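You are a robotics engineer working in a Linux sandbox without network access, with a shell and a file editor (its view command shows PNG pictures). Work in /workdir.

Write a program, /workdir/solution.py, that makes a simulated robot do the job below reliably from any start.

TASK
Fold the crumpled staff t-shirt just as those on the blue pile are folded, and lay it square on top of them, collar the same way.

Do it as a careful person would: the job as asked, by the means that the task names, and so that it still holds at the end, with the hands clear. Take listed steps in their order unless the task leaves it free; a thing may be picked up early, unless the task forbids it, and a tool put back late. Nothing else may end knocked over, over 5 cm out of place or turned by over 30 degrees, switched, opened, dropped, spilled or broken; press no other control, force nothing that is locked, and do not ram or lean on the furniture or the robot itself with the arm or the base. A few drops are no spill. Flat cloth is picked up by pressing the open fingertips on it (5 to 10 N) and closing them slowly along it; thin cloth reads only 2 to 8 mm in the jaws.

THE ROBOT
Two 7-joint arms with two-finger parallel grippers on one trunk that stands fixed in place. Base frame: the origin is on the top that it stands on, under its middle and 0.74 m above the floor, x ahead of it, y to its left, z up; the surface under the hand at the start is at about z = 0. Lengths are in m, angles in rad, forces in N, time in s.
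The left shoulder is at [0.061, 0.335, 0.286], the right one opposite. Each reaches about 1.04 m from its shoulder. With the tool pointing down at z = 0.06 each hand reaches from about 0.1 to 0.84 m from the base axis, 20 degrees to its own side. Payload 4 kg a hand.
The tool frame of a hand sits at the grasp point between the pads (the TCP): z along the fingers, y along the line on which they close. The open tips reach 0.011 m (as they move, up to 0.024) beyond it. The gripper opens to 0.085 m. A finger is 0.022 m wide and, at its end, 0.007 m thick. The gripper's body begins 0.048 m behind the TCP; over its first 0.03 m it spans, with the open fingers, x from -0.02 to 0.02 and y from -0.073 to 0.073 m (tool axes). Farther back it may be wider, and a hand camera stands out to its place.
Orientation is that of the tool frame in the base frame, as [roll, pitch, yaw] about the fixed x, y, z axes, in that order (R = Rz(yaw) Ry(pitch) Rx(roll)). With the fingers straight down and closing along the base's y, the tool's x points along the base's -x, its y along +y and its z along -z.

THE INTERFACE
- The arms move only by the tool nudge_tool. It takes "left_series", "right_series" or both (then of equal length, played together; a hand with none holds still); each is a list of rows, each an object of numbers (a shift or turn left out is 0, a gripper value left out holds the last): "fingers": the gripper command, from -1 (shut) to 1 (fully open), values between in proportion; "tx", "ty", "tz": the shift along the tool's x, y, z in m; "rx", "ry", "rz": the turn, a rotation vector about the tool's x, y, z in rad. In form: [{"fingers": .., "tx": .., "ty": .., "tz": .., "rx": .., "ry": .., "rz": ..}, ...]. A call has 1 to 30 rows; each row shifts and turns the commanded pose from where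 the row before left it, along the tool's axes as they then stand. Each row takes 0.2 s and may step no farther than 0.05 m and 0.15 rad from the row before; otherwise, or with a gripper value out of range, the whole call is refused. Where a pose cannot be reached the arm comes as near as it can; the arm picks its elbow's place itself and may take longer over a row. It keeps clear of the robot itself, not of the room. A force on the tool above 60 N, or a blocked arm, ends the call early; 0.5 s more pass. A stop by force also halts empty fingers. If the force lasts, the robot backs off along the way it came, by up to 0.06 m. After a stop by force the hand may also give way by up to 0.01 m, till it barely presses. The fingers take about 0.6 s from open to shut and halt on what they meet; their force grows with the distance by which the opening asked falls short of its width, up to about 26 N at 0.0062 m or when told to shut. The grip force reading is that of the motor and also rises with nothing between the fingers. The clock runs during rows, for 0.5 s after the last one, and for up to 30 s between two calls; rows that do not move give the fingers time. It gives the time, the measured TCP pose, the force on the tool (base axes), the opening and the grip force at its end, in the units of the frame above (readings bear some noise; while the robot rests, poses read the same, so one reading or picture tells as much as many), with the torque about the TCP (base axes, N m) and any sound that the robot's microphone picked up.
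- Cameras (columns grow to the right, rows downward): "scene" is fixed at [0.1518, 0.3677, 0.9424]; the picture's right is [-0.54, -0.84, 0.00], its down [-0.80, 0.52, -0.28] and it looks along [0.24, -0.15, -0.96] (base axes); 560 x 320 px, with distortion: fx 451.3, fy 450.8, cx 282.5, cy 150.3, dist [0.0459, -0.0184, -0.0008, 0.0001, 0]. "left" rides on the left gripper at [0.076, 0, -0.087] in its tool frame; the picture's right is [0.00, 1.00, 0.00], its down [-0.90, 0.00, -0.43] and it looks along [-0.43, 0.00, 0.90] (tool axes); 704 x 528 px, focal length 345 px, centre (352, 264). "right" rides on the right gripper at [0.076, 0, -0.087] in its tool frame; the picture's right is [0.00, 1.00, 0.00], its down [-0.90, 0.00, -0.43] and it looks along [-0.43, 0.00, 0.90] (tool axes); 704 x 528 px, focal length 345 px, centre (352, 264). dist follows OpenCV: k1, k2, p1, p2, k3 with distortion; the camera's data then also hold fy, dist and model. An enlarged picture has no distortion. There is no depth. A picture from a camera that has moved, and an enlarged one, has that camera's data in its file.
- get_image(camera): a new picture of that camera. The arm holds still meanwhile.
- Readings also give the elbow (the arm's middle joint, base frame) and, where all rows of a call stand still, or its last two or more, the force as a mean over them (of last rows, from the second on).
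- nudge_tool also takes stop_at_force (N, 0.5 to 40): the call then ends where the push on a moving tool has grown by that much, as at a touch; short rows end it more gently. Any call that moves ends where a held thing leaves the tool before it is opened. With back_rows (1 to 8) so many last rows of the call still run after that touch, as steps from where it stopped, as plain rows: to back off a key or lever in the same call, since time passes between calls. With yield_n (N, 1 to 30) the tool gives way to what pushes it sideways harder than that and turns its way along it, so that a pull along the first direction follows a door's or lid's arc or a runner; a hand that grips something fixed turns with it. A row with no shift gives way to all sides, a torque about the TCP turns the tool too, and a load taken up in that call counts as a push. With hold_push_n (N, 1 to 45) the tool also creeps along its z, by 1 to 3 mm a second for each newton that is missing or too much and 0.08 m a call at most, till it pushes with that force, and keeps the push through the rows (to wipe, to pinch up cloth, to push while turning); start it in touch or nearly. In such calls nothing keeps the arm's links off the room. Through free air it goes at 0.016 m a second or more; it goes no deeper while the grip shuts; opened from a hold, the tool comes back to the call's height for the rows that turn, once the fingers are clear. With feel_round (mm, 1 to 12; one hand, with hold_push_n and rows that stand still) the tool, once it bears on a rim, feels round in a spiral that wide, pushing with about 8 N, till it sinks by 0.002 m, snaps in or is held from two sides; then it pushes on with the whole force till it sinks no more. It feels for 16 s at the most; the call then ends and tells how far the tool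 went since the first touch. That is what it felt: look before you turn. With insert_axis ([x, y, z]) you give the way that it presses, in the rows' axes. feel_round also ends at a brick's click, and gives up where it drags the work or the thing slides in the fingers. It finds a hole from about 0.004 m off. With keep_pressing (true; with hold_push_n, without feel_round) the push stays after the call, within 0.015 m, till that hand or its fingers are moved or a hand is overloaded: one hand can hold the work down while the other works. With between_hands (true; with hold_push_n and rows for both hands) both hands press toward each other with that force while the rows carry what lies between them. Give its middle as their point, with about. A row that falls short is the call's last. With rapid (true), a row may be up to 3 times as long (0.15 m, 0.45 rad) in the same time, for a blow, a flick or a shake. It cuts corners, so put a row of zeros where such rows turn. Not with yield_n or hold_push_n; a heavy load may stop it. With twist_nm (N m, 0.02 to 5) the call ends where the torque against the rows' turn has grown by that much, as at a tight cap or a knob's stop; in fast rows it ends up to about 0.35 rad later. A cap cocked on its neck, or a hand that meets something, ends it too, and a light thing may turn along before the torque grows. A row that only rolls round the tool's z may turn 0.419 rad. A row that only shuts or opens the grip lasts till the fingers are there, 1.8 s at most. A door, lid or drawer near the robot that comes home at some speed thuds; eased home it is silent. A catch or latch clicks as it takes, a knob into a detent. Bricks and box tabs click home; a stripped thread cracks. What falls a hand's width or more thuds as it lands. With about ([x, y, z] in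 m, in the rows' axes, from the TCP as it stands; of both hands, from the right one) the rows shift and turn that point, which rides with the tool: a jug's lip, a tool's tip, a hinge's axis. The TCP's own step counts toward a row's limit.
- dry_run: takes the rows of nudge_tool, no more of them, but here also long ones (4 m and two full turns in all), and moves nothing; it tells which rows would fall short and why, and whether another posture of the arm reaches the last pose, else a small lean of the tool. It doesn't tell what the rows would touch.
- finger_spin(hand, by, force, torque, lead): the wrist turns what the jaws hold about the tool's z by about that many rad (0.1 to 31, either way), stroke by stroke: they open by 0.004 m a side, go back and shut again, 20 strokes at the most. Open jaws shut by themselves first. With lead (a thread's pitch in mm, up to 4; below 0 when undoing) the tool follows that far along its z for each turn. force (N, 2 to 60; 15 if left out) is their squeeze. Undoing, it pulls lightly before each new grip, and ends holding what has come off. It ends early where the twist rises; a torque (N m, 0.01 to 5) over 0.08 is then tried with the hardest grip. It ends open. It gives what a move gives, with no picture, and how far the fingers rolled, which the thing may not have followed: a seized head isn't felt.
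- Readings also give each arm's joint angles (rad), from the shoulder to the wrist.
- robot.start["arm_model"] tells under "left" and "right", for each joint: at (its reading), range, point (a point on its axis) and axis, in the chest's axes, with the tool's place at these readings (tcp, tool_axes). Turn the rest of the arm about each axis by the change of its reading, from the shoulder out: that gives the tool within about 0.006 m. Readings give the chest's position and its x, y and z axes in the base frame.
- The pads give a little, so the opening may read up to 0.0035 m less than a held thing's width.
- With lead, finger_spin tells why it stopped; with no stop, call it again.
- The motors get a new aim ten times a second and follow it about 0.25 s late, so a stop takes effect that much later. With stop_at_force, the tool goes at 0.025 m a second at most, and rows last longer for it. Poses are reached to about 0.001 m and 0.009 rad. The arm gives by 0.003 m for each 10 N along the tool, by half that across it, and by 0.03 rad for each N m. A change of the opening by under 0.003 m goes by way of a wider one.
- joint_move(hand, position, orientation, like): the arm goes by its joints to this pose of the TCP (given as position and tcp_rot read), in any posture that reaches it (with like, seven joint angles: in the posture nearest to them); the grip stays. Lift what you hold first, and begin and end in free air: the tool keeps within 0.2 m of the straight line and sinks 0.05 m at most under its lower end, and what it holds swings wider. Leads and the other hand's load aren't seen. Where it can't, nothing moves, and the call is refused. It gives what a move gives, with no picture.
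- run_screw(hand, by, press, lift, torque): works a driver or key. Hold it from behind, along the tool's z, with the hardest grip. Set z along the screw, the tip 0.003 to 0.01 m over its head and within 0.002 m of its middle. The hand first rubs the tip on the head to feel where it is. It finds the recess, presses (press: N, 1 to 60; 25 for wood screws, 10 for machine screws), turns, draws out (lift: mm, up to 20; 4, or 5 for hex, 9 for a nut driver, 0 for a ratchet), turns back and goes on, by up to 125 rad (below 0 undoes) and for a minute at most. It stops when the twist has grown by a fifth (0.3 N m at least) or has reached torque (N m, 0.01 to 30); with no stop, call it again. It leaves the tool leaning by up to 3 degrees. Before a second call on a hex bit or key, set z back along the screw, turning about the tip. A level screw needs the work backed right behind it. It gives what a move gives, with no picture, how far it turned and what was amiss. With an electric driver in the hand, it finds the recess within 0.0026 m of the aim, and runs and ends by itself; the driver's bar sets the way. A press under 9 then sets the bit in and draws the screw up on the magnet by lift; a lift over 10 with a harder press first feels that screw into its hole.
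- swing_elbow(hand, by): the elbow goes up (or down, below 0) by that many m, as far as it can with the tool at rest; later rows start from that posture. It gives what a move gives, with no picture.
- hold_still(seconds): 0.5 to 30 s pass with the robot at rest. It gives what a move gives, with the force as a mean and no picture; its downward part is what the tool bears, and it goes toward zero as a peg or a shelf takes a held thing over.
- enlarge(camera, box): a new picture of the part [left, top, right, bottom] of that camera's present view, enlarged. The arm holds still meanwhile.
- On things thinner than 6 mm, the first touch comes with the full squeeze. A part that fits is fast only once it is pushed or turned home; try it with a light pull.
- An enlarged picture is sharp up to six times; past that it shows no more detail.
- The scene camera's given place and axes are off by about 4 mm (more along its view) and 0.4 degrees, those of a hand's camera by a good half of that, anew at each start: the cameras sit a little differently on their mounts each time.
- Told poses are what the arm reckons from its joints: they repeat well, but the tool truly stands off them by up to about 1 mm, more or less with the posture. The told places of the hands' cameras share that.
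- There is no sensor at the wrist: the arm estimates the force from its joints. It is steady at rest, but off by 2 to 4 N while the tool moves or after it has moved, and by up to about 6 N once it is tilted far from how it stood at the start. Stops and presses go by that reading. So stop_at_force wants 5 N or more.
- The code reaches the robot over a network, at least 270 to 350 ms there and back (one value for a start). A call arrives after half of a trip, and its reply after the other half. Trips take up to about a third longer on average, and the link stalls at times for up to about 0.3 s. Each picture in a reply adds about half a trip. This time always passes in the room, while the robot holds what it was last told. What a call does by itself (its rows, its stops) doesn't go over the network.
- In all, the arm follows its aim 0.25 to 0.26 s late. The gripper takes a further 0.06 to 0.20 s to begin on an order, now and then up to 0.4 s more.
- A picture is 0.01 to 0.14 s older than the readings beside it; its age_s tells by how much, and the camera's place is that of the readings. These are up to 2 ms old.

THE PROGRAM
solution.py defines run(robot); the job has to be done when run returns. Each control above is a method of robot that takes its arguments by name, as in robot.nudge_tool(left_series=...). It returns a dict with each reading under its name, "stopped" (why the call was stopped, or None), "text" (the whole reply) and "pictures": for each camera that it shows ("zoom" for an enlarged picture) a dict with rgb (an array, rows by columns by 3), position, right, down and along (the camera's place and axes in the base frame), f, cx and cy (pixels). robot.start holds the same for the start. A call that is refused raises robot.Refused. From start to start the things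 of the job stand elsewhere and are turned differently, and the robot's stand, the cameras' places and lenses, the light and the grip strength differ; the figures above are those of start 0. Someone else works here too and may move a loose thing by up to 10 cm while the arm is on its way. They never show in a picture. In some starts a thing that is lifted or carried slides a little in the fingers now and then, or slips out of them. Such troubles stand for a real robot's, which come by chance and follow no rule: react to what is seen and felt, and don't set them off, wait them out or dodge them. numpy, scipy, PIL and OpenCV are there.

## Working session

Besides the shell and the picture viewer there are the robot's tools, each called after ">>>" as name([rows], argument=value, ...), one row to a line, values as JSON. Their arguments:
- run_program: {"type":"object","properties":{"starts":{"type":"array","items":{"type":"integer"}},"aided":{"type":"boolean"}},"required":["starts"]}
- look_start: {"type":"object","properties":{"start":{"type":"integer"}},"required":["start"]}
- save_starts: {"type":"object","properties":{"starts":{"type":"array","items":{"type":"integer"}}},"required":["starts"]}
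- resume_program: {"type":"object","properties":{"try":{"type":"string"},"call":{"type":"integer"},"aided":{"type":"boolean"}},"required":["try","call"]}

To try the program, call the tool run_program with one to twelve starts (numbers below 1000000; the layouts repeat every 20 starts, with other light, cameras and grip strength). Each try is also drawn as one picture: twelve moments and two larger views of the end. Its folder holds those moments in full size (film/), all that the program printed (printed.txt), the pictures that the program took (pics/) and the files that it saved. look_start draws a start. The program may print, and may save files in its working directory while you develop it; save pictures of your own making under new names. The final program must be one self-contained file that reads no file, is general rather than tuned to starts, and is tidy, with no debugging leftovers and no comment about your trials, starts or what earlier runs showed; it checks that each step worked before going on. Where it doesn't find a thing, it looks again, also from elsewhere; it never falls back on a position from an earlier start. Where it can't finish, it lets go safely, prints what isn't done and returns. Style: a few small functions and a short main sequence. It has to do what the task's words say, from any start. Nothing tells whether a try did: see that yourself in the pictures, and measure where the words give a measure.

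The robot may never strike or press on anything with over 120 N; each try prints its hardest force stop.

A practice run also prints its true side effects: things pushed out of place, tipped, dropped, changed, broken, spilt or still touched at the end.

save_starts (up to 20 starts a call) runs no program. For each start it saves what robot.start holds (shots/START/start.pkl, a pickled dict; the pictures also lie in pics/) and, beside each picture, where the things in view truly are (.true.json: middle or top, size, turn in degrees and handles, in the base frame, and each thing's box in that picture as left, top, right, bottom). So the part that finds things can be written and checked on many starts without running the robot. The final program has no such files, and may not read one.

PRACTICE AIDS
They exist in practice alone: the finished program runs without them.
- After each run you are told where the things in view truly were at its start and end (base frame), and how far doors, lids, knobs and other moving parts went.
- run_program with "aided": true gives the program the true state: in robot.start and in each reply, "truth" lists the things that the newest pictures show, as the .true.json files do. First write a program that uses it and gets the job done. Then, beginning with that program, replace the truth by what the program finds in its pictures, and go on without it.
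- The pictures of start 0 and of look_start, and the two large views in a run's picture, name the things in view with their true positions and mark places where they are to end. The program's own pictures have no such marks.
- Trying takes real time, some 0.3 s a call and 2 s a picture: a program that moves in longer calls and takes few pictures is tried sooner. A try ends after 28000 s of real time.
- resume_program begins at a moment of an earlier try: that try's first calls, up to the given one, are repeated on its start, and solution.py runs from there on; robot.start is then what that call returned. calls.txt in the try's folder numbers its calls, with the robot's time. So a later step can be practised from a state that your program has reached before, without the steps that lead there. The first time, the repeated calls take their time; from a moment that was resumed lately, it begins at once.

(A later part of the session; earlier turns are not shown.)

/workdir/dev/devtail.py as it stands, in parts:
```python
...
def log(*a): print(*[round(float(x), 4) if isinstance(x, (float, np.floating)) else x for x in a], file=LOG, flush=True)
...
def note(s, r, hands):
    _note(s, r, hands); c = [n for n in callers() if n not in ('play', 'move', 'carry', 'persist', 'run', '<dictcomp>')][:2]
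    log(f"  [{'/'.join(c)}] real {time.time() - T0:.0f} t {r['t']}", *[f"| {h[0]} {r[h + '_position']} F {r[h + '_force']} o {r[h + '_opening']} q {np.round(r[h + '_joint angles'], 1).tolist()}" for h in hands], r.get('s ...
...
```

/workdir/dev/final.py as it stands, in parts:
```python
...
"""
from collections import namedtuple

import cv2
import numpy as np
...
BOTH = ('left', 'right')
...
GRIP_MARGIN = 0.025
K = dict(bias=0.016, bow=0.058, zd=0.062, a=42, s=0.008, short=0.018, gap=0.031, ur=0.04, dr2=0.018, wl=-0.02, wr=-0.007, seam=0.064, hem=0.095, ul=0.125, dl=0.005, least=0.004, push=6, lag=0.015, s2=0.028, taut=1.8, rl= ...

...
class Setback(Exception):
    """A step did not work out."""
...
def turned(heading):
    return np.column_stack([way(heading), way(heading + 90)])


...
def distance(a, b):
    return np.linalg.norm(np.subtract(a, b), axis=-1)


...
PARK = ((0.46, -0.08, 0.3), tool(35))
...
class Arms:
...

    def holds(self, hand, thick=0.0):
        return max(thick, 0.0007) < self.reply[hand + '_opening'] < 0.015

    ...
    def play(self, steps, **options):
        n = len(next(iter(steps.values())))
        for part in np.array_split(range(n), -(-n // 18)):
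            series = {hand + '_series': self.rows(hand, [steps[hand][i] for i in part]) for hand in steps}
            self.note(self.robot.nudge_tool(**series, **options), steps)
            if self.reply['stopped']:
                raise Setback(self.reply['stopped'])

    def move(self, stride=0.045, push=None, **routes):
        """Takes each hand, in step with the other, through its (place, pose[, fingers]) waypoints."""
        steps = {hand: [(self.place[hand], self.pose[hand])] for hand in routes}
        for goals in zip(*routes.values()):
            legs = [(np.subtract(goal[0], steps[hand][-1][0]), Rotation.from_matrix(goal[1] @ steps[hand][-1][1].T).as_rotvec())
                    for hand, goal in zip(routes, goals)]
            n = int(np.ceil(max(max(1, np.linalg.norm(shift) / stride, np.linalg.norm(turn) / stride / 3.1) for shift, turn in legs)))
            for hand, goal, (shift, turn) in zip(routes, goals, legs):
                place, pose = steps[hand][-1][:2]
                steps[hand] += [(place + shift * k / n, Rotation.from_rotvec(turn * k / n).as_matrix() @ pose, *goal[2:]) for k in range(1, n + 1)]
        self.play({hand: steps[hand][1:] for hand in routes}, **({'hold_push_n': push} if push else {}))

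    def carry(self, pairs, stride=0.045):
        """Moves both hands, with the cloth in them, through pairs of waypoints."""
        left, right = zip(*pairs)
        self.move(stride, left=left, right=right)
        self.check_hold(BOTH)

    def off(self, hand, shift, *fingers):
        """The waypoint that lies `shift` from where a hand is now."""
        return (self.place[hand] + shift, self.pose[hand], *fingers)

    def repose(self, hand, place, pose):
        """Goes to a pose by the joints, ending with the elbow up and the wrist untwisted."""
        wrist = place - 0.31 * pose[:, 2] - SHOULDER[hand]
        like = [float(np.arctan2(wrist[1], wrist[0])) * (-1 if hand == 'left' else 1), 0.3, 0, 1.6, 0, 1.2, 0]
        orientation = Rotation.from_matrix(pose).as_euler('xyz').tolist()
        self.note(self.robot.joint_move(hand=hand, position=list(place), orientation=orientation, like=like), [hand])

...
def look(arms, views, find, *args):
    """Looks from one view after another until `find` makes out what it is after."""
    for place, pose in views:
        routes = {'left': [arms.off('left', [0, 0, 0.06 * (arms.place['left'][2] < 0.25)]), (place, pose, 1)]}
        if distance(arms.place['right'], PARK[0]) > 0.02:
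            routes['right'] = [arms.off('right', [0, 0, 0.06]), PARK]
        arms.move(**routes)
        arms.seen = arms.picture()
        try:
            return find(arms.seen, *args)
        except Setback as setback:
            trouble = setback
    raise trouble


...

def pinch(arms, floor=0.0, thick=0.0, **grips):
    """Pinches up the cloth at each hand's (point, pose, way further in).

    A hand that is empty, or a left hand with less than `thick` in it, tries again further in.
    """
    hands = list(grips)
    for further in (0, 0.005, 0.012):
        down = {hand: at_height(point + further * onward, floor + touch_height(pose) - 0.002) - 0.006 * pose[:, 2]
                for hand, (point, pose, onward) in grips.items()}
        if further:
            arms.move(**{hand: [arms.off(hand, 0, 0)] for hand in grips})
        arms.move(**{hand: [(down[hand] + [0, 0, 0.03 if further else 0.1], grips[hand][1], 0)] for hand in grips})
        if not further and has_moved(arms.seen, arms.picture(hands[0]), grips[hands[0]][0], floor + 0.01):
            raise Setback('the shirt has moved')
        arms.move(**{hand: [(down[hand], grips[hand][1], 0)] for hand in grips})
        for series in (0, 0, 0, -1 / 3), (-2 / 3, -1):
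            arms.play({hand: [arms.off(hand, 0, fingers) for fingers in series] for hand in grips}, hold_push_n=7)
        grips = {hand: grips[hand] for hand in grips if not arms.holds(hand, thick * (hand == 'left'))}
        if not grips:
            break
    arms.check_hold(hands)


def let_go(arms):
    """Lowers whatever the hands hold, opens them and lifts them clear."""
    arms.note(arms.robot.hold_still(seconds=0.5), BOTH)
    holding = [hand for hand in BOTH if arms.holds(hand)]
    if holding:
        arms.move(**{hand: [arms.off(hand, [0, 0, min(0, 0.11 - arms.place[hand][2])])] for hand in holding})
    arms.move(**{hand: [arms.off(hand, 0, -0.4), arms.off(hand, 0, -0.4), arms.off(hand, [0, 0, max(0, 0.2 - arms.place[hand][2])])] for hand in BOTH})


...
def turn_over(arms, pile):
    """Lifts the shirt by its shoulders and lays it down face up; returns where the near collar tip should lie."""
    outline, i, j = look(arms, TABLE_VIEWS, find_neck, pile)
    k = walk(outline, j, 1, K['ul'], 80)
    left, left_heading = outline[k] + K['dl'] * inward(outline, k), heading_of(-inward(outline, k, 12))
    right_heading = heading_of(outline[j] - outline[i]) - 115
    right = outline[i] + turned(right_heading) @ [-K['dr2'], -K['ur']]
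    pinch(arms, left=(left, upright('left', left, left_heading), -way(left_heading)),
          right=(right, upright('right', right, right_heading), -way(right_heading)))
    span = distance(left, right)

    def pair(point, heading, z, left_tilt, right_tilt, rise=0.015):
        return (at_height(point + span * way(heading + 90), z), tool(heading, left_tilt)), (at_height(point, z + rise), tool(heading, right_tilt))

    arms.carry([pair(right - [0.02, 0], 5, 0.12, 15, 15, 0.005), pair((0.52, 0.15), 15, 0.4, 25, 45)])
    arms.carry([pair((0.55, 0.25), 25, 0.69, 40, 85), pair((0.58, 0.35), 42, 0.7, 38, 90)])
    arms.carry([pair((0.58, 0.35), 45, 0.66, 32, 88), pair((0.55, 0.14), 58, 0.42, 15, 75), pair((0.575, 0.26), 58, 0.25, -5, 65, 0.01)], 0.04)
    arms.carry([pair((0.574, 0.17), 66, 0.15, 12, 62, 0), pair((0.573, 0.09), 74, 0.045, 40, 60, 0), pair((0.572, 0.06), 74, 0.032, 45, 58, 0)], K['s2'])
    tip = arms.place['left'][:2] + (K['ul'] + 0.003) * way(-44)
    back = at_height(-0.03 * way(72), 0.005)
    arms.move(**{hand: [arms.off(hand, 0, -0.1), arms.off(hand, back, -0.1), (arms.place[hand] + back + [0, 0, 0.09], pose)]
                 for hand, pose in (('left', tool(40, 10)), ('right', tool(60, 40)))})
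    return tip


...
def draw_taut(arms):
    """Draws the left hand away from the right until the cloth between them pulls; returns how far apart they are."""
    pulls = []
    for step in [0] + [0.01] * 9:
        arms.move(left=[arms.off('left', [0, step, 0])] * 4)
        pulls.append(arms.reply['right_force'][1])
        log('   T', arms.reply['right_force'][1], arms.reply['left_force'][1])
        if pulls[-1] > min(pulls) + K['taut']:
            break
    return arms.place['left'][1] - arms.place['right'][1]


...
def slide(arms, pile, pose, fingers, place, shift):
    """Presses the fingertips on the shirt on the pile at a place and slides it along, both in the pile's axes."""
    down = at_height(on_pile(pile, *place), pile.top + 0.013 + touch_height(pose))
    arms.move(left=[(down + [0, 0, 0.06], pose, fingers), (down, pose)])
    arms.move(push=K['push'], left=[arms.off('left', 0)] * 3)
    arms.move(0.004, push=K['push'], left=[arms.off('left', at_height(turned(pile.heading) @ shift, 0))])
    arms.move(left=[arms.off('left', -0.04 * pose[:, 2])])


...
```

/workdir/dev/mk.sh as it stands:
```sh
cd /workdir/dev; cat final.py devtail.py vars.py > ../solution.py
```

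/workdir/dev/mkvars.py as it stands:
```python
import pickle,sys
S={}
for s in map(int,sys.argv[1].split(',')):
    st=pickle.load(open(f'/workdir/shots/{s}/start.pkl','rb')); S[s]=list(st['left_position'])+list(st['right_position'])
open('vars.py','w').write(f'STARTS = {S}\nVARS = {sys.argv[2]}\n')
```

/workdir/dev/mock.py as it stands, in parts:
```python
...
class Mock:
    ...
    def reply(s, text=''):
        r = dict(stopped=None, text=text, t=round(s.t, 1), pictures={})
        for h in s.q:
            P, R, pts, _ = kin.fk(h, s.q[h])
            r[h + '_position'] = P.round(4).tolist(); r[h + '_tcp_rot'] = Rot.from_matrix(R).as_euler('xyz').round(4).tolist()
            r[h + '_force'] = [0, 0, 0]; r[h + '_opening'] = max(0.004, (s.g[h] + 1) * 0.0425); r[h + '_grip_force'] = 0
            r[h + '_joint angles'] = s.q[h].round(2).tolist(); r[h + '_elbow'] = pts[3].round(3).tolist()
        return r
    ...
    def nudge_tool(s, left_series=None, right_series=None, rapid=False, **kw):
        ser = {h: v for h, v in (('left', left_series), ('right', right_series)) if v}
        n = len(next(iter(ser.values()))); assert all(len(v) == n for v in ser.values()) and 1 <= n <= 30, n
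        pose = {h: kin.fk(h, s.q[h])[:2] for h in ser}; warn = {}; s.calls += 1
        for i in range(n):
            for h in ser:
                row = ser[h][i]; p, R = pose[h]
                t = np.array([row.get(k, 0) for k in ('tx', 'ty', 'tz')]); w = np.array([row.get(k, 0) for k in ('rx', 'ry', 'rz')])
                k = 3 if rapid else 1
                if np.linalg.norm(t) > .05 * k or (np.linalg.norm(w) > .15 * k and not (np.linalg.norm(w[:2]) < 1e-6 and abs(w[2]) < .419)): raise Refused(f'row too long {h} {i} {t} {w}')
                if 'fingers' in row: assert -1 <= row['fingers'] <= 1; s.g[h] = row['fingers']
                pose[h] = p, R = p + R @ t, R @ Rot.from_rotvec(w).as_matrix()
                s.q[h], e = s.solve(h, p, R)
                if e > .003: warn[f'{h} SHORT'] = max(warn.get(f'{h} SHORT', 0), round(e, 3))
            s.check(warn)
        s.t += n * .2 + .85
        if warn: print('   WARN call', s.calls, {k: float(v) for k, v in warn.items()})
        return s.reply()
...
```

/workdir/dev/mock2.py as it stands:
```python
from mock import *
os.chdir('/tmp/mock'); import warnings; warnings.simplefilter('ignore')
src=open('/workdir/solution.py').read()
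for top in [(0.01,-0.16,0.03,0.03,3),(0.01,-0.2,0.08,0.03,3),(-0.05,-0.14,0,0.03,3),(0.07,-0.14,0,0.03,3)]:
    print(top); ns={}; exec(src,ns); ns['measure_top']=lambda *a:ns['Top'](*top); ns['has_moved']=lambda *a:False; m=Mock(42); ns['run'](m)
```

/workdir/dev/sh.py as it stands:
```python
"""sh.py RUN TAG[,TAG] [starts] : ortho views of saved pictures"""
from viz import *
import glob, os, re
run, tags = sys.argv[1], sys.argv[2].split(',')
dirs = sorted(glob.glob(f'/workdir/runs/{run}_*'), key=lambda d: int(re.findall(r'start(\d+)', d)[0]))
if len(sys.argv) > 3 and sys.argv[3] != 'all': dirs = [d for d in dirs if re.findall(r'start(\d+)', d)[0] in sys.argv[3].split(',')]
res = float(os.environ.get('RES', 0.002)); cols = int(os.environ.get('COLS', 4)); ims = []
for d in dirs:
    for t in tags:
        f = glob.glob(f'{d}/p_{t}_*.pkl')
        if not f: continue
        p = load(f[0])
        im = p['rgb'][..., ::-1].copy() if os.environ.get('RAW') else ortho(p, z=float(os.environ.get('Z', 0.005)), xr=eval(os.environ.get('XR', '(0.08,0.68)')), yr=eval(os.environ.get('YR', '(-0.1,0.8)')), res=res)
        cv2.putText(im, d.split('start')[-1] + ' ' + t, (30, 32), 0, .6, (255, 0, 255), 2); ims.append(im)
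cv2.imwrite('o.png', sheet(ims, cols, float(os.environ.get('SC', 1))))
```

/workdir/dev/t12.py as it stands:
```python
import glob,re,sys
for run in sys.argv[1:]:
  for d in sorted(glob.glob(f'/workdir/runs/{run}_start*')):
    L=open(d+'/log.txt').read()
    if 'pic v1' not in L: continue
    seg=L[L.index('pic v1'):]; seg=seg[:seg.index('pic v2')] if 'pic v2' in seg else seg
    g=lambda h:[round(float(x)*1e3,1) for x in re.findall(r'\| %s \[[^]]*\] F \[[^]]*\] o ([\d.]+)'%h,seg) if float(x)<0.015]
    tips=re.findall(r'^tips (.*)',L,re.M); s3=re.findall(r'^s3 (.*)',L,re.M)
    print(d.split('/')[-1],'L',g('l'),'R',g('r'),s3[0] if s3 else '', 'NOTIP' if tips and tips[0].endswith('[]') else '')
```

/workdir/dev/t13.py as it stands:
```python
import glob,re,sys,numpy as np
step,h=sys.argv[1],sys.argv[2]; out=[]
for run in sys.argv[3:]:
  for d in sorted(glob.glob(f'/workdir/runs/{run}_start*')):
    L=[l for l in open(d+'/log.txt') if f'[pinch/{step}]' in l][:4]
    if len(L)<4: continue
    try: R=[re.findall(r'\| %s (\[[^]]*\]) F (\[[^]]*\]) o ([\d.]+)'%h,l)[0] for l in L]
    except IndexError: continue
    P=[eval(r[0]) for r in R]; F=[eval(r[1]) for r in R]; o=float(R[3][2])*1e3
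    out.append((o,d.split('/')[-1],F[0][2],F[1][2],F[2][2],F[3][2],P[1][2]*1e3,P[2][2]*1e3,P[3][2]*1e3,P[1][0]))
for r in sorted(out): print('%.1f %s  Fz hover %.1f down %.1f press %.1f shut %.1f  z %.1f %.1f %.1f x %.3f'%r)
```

View /workdir/dev/o.png

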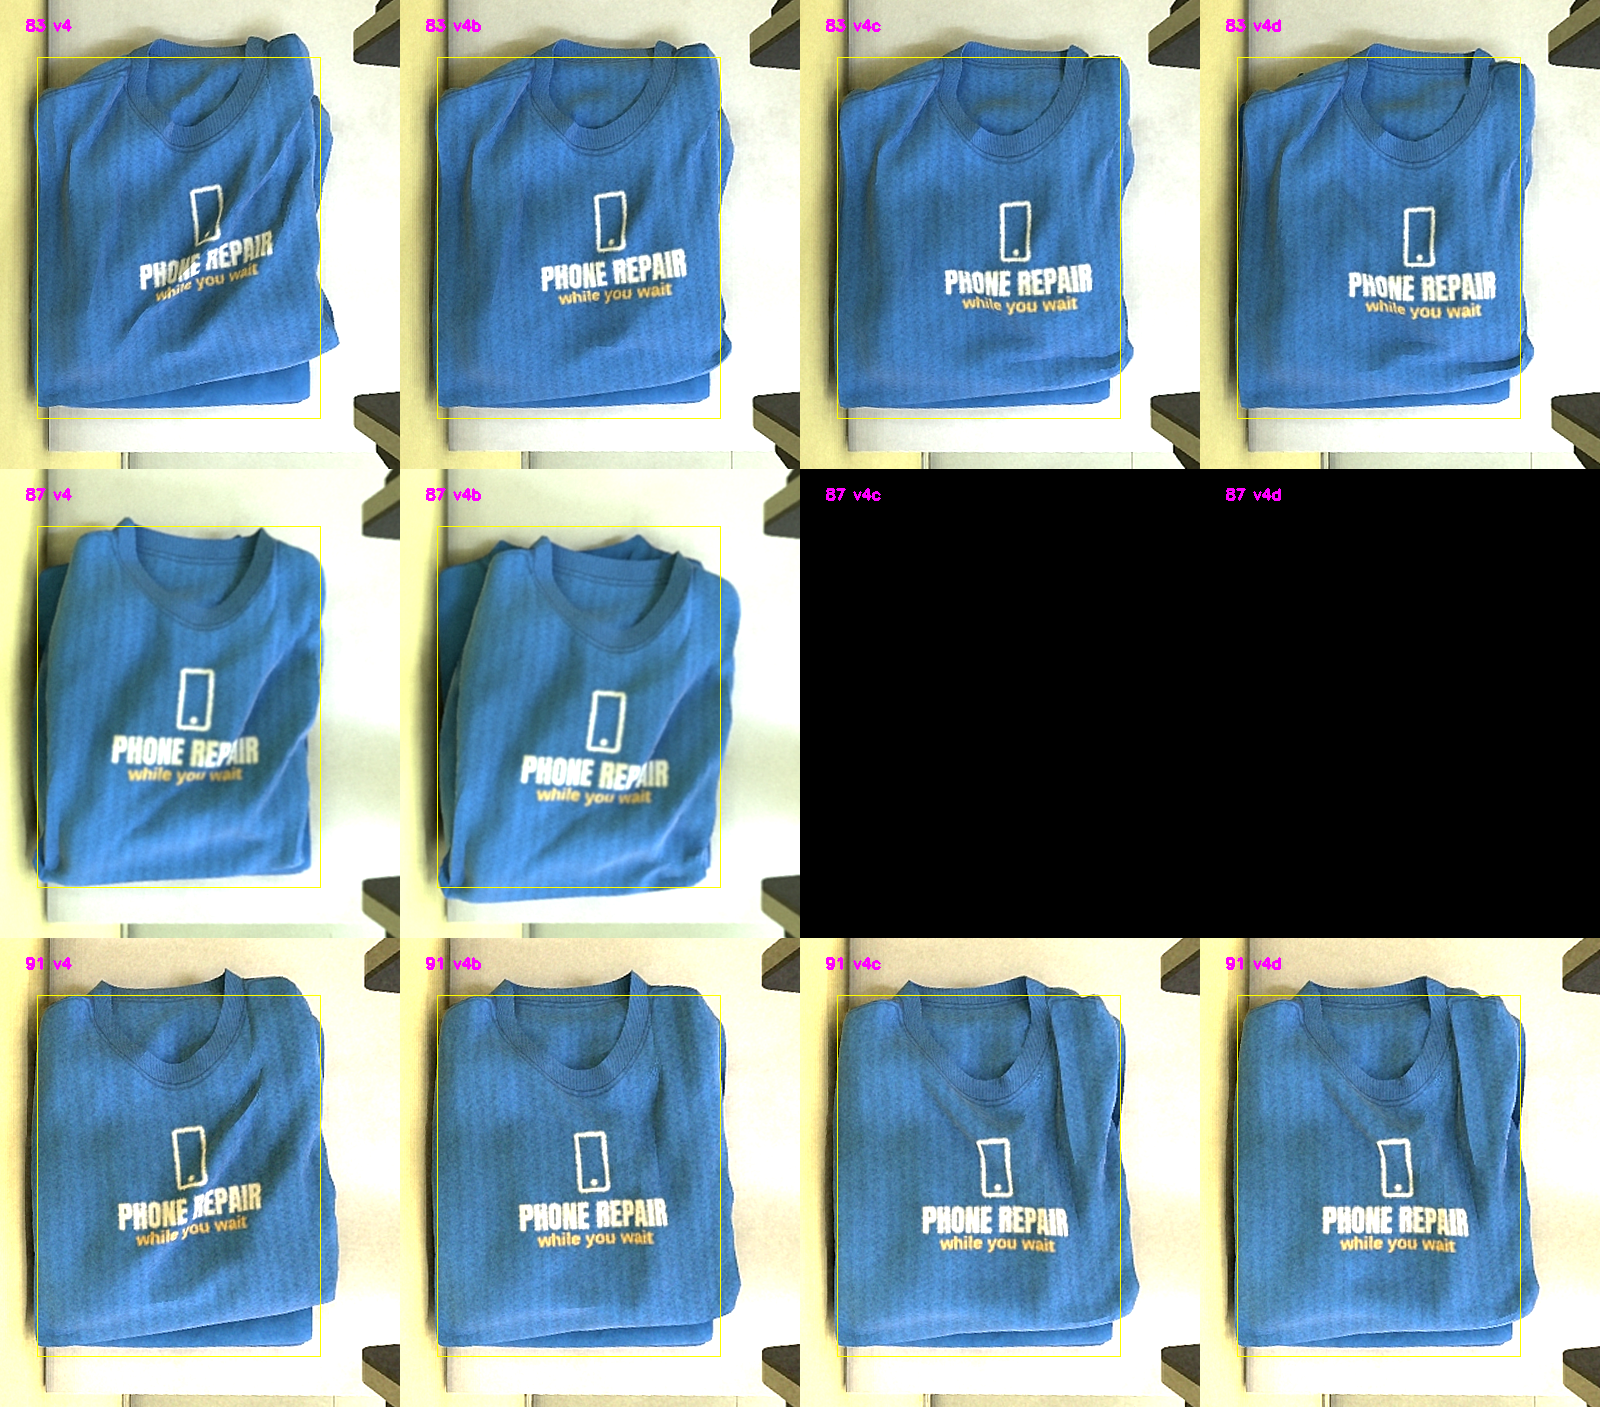

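```bash
cd /workdir/dev && python3 t12.py 025 026 | cut -c1-170; XR='(0.2,0.66)' YR='(-0.12,0.75)' RES=0.0018 COLS=4 python3 sh.py 026 v1,v2 81,85,83,87,91,84
```

```text
025_start67 L [4.8, 4.4, 4.4, 4.8, 4.8] R [4.0, 4.0, 4.0, 4.0, 4.4] [0.373 0.048] [0.3341 0.1136] 70.6045 [0.411  0.4944] 
025_start68 L [3.2, 3.2, 3.2, 3.2, 3.2] R [6.8, 6.4, 4.4, 4.4, 4.4] [0.4    0.0507] [0.3529 0.1087] 75.2426 [0.4147 0.5014] 
025_start69 L [5.6, 5.1, 3.2, 3.2, 3.2] R [6.7, 6.4, 3.2, 3.2, 3.2] [0.3809 0.0543] [0.3342 0.1127] 74.9918 [0.4182 0.482 ] 
025_start70 L [6.4, 3.7, 3.7, 3.7, 3.7] R [6.9, 6.4, 6.4, 6.4, 7.1] [0.3863 0.0601] [0.3377 0.1164] 76.2014 [0.3999 0.5188] 
025_start71 L [3.6, 3.6, 3.6, 3.6, 3.6] R [6.1, 4.4, 4.4, 4.4, 4.8] [0.3938 0.0511] [0.3441 0.1059] 76.9837 [0.4268 0.4725] 
025_start72 L [5.3, 3.2, 3.2, 3.2, 3.2] R [4.1, 3.6, 3.6, 3.6, 3.6] [0.3849 0.0498] [0.3402 0.1108] 73.6214 [0.4147 0.4792] 
025_start73 L [4.6, 4.6, 4.6, 4.6, 4.6] R [4.2, 3.4, 3.4, 3.4, 3.0] [0.3893 0.0634] [0.342  0.1207] 75.5234 [0.4152 0.4846] 
025_start74 L [5.3, 2.3, 1.9, 1.9, 1.9] R [4.6, 4.6, 4.2, 4.2, 4.2] [0.3826 0.0644] [0.3497 0.1337] 67.7702 [0.4603 0.4818] 
025_start75 L [5.1, 5.1, 5.1, 4.5, 4.5] R [6.9, 6.0, 3.6, 3.3, 3.3] [0.3908 0.0618] [0.3454 0.1217] 74.2 [0.4246 0.4901] 
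025_start76 L [4.3, 4.3, 4.3, 4.3, 4.3] R [4.0, 4.0, 4.0, 4.0, 4.0] [0.3795 0.054 ] [0.3358 0.1159] 73.1168 [0.4212 0.4861] 
025_start77 L [4.8, 2.9, 2.4, 2.4, 2.4] R [4.4, 4.0, 4.0, 4.0, 4.0] [0.3833 0.0467] [0.3442 0.1122] 70.708 [0.4274 0.4933] 
025_start78 L [4.8, 4.8, 4.8, 5.1, 5.1] R [4.5, 4.5, 4.0, 4.0, 4.0] [0.3796 0.0589] [0.3457 0.1278] 68.1683 [0.4177 0.4793] 
026_start79 L [4.7, 3.2, 3.2, 3.2, 3.2] R [4.7, 4.7, 4.7, 4.7, 4.7] [0.3834 0.0458] [0.3457 0.1112] 70.3082 [0.4123 0.4966] 
026_start81 L [3.1, 3.1, 3.1, 3.1, 2.9] R [6.7, 6.0, 6.0, 6.0, 6.5] [0.3914 0.0711] [0.3387 0.1214] 79.2315 [0.4555 0.4495] NOTIP
026_start82 L [3.2, 3.2, 3.2, 3.2, 3.2] R [4.1, 4.1, 4.1, 4.1, 4.1] [0.3854 0.0427] [0.3445 0.1069] 71.6271 [0.4003 0.4887] 
026_start83 L [4.1, 3.7, 3.7, 3.7, 3.7] R [6.5, 4.8, 4.4, 4.4, 4.8] [0.3915 0.0474] [0.3472 0.1082] 73.5845 [0.4345 0.4788] 
026_start84 L [3.6, 3.6, 3.6, 3.6, 3.6] R [6.3, 6.3, 6.0, 6.0, 6.3] [0.4017 0.0584] [0.3519 0.1137] 76.8098 [0.4057 0.4903] 
026_start85 L [2.0, 2.0, 2.0, 2.0, 2.0] R [6.0, 4.3, 4.3, 4.3, 4.3] [0.4009 0.0845] [0.342  0.1274] 83.1932 [0.434  0.4639] NOTIP
026_start86 L [5.9, 3.3, 3.3, 3.3, 3.3] R [5.9, 5.6, 5.6, 5.6, 5.6] [0.3834 0.0483] [0.3407 0.1095] 73.0649 [0.3928 0.4895] 
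026_start87 L [3.7, 3.7, 3.7, 3.7, 3.2] R [6.4, 6.0, 4.4, 4.4, 4.8] [0.3892 0.0554] [0.3572 0.1252] 67.3556 [0.4241 0.4898] 
026_start88 L [4.3, 4.0, 4.0, 4.0, 4.0] R [4.3, 4.3, 4.0, 4.0, 4.0] [0.3866 0.0432] [0.337  0.0988] 76.637 [0.4215 0.4708] 
026_start89 L [3.3, 3.3, 3.3, 3.3, 3.3] R [3.3, 3.3, 3.3, 3.3, 2.6] [0.364  0.0536] [0.3221 0.1158] 72.4888 [0.4102 0.4874] 
026_start90 L [5.6, 3.2, 2.8, 2.8, 2.8] R [5.9, 3.5, 3.5, 3.5, 3.5] [0.3916 0.0457] [0.3584 0.115 ] 67.8499 [0.4237 0.4868] 
026_start91 L [4.9, 3.5, 3.5, 3.5, 3.5] R [3.5, 3.5, 3.5, 3.5, 3.5] [0.3838 0.0452] [0.3342 0.1002] 76.8311 [0.4207 0.4915] 
```

View /workdir/dev/o.png

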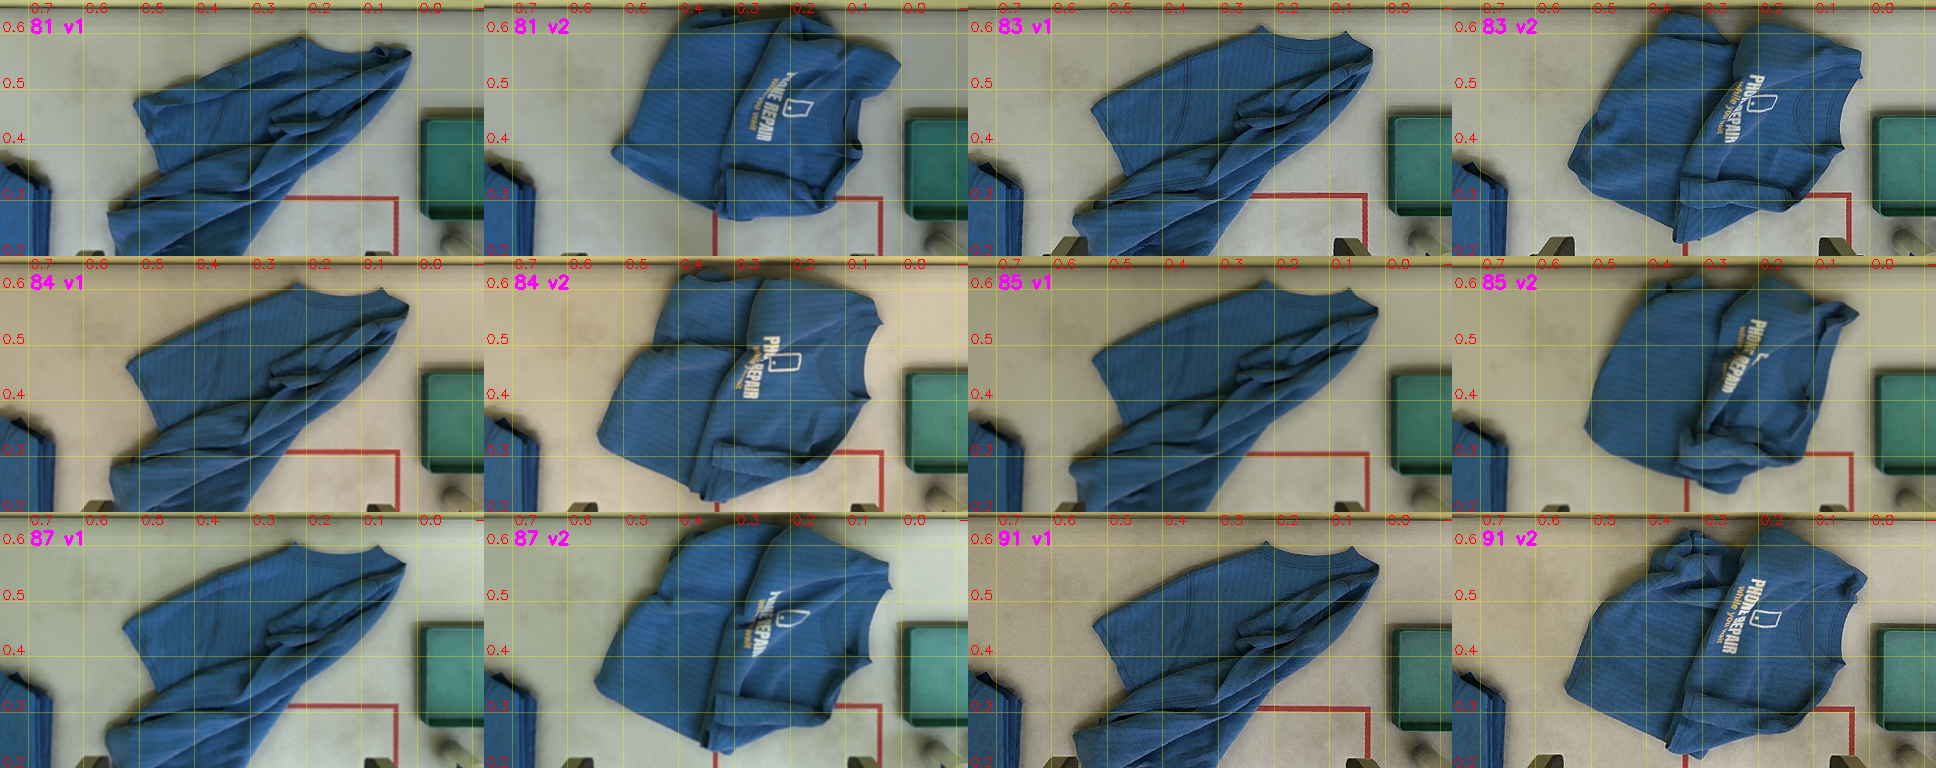

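```bash
cd /workdir/dev && python3 t13.py fold_onto_pile r 022 025 026 | awk '{printf "%s ",$1}'; echo; python3 t13.py bring_round l 022 025 026 | head -8;  python3 t13.py fold_sides l 022 025 026 | head -4; python3 t13.py turn_over l 022 025 026 | head -4; grep bring_round ../runs/026_start81/log.txt | sed 's/ q \[[^]]*\]//g' | cut -c1-150; cp final.py old/final_026.py; python3 - <<'E'
s=open('final.py').read()
def rep(a,b,n=1):
    global s
    assert s.count(a)==n,(a,s.count(a)); s=s.replace(a,b)
rep("from collections import namedtuple\n","from collections import namedtuple\nfrom contextlib import suppress\n")
rep("taut=1.8","taut=1.7")
rep("bow=0.058","bow=0.053")
rep("push=6,","push=5.5,")
rep("[0] + [0.01] * 9","[0] + [0.01] * 8")
rep('''        self.play({hand: steps[hand][1:] for hand in routes}, **({'hold_push_n': push} if push else {}))
''','''        self.play({hand: steps[hand][1:] for hand in routes}, **({'hold_push_n': push} if push else {}))
        for hand in routes:
            if distance(self.place[hand], steps[hand][-1][0]) > 0.01: log('SHORT', hand, distance(self.place[hand], steps[hand][-1][0]))
            if distance(self.place[hand], steps[hand][-1][0]) > 0.05:
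                raise Setback(f'the {hand} hand did not get there')

    def push(self, hand):
        return -np.dot(self.reply[hand + '_force'], self.pose[hand][:, 2])

    def press(self, hands, force):
        """Sinks the fingertips until they bear with a force; returns what that force reads as."""
        push = force + float(np.clip(np.mean([self.push(hand) for hand in hands]), 0, 3))
        for _ in range(4):
            self.move(push=push, **{hand: [self.off(hand, 0)] * 3 for hand in hands})
            if min(map(self.push, hands)) > push - 2:
                break
        return push
''')
rep('''    for place, pose in views:
        routes = {'left': [arms.off('left', [0, 0, 0.06 * (arms.place['left'][2] < 0.25)]), (place, pose, 1)]}
        if distance(arms.place['right'], PARK[0]) > 0.02:
            routes['right'] = [arms.off('right', [0, 0, 0.06]), PARK]
        arms.move(**routes)
''','''    if distance(arms.place['right'], PARK[0]) > 0.02:
        arms.move(right=[arms.off('right', [0, 0, 0.06]), PARK])
    for place, pose in views:
        arms.move(left=[arms.off('left', [0, 0, 0.06 * (arms.place['left'][2] < 0.25)]), (place, pose, 1)])
''')
rep("floor=0.0, thick=0.0, **grips","floor=0.0, thick=0.0026, **grips")
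rep('''    A hand that is empty, or a left hand with less than `thick` in it, tries again further in.''','''    A hand with less than `thick` in it tries again further in.''')
rep('''        for series in (0, 0, 0, -1 / 3), (-2 / 3, -1):
            arms.play({hand: [arms.off(hand, 0, fingers) for fingers in series] for hand in grips}, hold_push_n=7)
        grips = {hand: grips[hand] for hand in grips if not arms.holds(hand, thick * (hand == 'left'))}
''','''        push = arms.press(grips, 6.5)
        for series in (0, -1 / 3), (-2 / 3, -1):
            arms.move(push=push, **{hand: [arms.off(hand, 0, fingers) for fingers in series] for hand in grips})
        grips = {hand: grips[hand] for hand in grips if not arms.holds(hand, thick)}
''')
rep('''    def holds(self, hand, thick=0.0):
        return max(thick, 0.0007) < self''','''    def holds(self, hand, thick=0.0007):
        return thick < self''')
rep('''    if holding:
        arms.move(**{hand: [arms.off(hand, [0, 0, min(0, 0.11 - arms.place[hand][2])])] for hand in holding})
    arms.move(**{hand: [arms.off(hand, 0, -0.4), arms.off(hand, 0, -0.4), arms.off(hand, [0, 0, max(0, 0.2 - arms.place[hand][2])])] for hand in BOTH})
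''','''    with suppress(Setback):
        if holding:
            arms.move(**{hand: [arms.off(hand, [0, 0, min(0, 0.11 - arms.place[hand][2])])] for hand in holding})
    with suppress(Setback):
        arms.move(**{hand: [arms.off(hand, 0, -0.4)] * 2 + [arms.off(hand, [0, 0, max(0, 0.2 - arms.place[hand][2])])] for hand in BOTH})
''')
rep('''    arms.move(push=K['push'], left=[arms.off('left', 0)] * 3)
    arms.move(0.004, push=K['push'], left=''','''    push = arms.press(['left'], K['push'])
    arms.move(0.004, push, left=''')
rep('''    right = outline[i] + turned(right_heading) @ [-K['dr2'], -K['ur']]
''','''    right = outline[i] + turned(right_heading) @ [-K['dr2'], -K['ur']]
    arms.repose('right', *PARK)
''')
rep("least=0.004","least=0.0038")
open('final.py','w').write(s)
E
sed -i "s/('play', 'move', 'carry', 'persist', 'run', '<dictcomp>')/('play', 'move', 'carry', 'persist', 'run', '<dictcomp>')/" devtail.py
```

```text
2.0 2.3 3.2 3.2 3.2 3.2 3.2 3.6 4.0 4.0 4.0 4.1 4.3 4.3 4.4 4.5 4.5 4.6 4.8 5.0 5.1 5.1 5.3 5.3 5.3 5.4 5.5 5.6 5.6 6.1 6.3 6.4 6.5 6.9 
2.7 022_start57  Fz hover 1.3 down 0.6 press 7.7 shut 7.6  z 31.4 28.9 29.3 x 0.558
2.8 022_start65  Fz hover -0.3 down 0.4 press 4.8 shut 7.0  z 32.6 29.1 29.3 x 0.575
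2.8 022_start66  Fz hover -1.3 down 1.3 press 7.3 shut 6.9  z 31.3 28.6 29.0 x 0.533
2.9 025_start77  Fz hover 0.0 down 0.2 press 7.6 shut 7.3  z 31.6 28.1 28.7 x 0.557
2.9 026_start88  Fz hover 1.6 down 1.0 press 6.9 shut 8.2  z 32.0 28.4 28.7 x 0.581
3.2 025_start68  Fz hover -0.1 down -0.3 press 6.9 shut 10.7  z 30.9 25.9 26.3 x 0.585
3.3 026_start84  Fz hover 0.5 down -0.7 press 8.3 shut 6.2  z 32.1 27.0 27.3 x 0.545
3.5 022_start61  Fz hover 1.1 down 1.8 press 7.8 shut 7.2  z 31.7 27.5 28.4 x 0.559
2.4 026_start81  Fz hover 0.6 down 0.8 press 7.9 shut 7.7  z 30.7 27.9 28.3 x 0.456
2.4 026_start85  Fz hover 2.5 down 3.5 press 6.8 shut 6.7  z 30.9 26.3 26.8 x 0.434
4.1 026_start83  Fz hover 1.4 down 0.9 press 7.7 shut 6.4  z 30.9 25.8 26.3 x 0.435
4.2 022_start57  Fz hover 1.1 down 0.0 press 6.8 shut 7.3  z 30.4 27.1 28.0 x 0.387
2.0 026_start85  Fz hover 3.3 down 2.3 press 6.7 shut 6.1  z 33.7 28.2 28.2 x 0.561
2.8 022_start56  Fz hover 1.2 down 2.2 press 7.2 shut 8.3  z 31.6 26.7 27.0 x 0.543
3.1 026_start81  Fz hover 3.3 down 2.7 press 6.2 shut 6.4  z 30.9 25.7 26.1 x 0.539
3.2 022_start63  Fz hover 0.3 down 1.1 press 6.3 shut 6.9  z 32.4 26.7 27.0 x 0.555
  [repose/bring_round] real 26 t 29.8 | l [0.4798, 0.4409, 0.4395] F [0.0, -0.1, 0.9] o 0.0852 
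  [look/bring_round] real 27 t 31.1 | l [0.48, 0.4394, 0.4406] F [-0.4, 0.9, -0.2] o 0.0852 
  [pinch/bring_round] real 30 t 34.1 | l [0.5537, 0.5034, 0.1317] F [-0.1, -0.1, -0.8] o 0.0427 
  [pinch/bring_round] real 35 t 36.4 | l [0.5547, 0.5026, 0.0324] F [1.4, 1.1, 1.0] o 0.0427 
  [pinch/bring_round] real 53 t 38.5 | l [0.5575, 0.5017, 0.0293] F [-1.6, -1.7, 6.6] o 0.0257 
  [pinch/bring_round] real 126 t 44.9 | l [0.5579, 0.502, 0.0296] F [-1.6, -0.1, 7.0] o 0.0048 
  [bring_round/<module>] real 231 t 49.2 | l [0.5492, 0.03, 0.0296] F [0.3, 2.4, 3.8] o 0.0029 
  [bring_round/<module>] real 249 t 50.6 | l [0.5484, 0.0309, 0.0284] F [-0.4, 0.6, 2.5] o 0.0341 
```

>>> save_starts(starts=[96,97,98,99,101,102,103,104,105,106,107,108,109,110,111,112,113,114,115,116])

```text
shots/96: start.pkl, pics/000_scene.true.json, pics/000_right.true.json, pics/000_left.true.json
shots/97: start.pkl, pics/000_scene.true.json, pics/000_right.true.json, pics/000_left.true.json
shots/98: start.pkl, pics/000_scene.true.json, pics/000_right.true.json, pics/000_left.true.json
shots/99: start.pkl, pics/000_scene.true.json, pics/000_right.true.json, pics/000_left.true.json
shots/101: start.pkl, pics/000_scene.true.json, pics/000_right.true.json, pics/000_left.true.json
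shots/102: start.pkl, pics/000_scene.true.json, pics/000_right.true.json, pics/000_left.true.json
shots/103: start.pkl, pics/000_scene.true.json, pics/000_right.true.json, pics/000_left.true.json
shots/104: start.pkl, pics/000_scene.true.json, pics/000_right.true.json, pics/000_left.true.json
shots/105: start.pkl, pics/000_scene.true.json, pics/000_right.true.json, pics/000_left.true.json
shots/106: start.pkl, pics/000_scene.true.json, pics/000_right.true.json, pics/000_left.true.json
shots/107: start.pkl, pics/000_scene.true.json, pics/000_right.true.json, pics/000_left.true.json
shots/108: start.pkl, pics/000_scene.true.json, pics/000_right.true.json, pics/000_left.true.json
shots/109: start.pkl, pics/000_scene.true.json, pics/000_right.true.json, pics/000_left.true.json
shots/110: start.pkl, pics/000_scene.true.json, pics/000_right.true.json, pics/000_left.true.json
shots/111: start.pkl, pics/000_scene.true.json, pics/000_right.true.json, pics/000_left.true.json
shots/112: start.pkl, pics/000_scene.true.json, pics/000_right.true.json, pics/000_left.true.json
shots/113: start.pkl, pics/000_scene.true.json, pics/000_right.true.json, pics/000_left.true.json
shots/114: start.pkl, pics/000_scene.true.json, pics/000_right.true.json, pics/000_left.true.json
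shots/115: start.pkl, pics/000_scene.true.json, pics/000_right.true.json, pics/000_left.true.json
shots/116: start.pkl, pics/000_scene.true.json, pics/000_right.true.json, pics/000_left.true.json
```

```bash
cd /workdir/dev && sed -i 's/least=0.0038/least=0.0031/' final.py && python3 - <<'E'
s=open('devtail.py').read()
s=s.replace("('play', 'move', 'carry', 'persist', 'run', '<dictcomp>')","('play', 'move', 'carry', 'press', 'persist', 'run', '<dictcomp>')")
open('devtail.py','w').write(s)
s=open('mock.py').read()
s=s.replace("r[h + '_force'] = [0, 0, 0];","r[h + '_force'] = (-getattr(s, 'F', 0) * R[:, 2]).tolist();").replace("warn = {}; s.calls += 1","warn = {}; s.calls += 1; s.F = kw.get('hold_push_n', 0)")
open('mock.py','w').write(s)
E
python3 mkvars.py 92,93,94,95,96,97,98,99,101,102,103,104 "[dict()]"; sh mk.sh; python3 mock.py 92 93 | tail; grep -E 'SHORT|SETB' /tmp/mock/log.txt; python3 mock2.py | tail -12
```

```text
=== start 92
Not done: the shirt does not lie neatly folded on the pile (its edges are out of line).
sim time 191
=== start 93
Not done: the shirt does not lie neatly folded on the pile (its edges are out of line).
sim time 191
(0.01, -0.16, 0.03, 0.03, 3)
Not done: the shirt does not lie neatly folded on the pile (its edges are out of line).
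(0.01, -0.2, 0.08, 0.03, 3)
Not done: the shirt does not lie neatly folded on the pile (its edges are out of line).
(-0.05, -0.14, 0, 0.03, 3)
Not done: the shirt does not lie neatly folded on the pile (its edges are out of line).
(0.07, -0.14, 0, 0.03, 3)
Not done: the shirt does not lie neatly folded on the pile (its edges are out of line).
```

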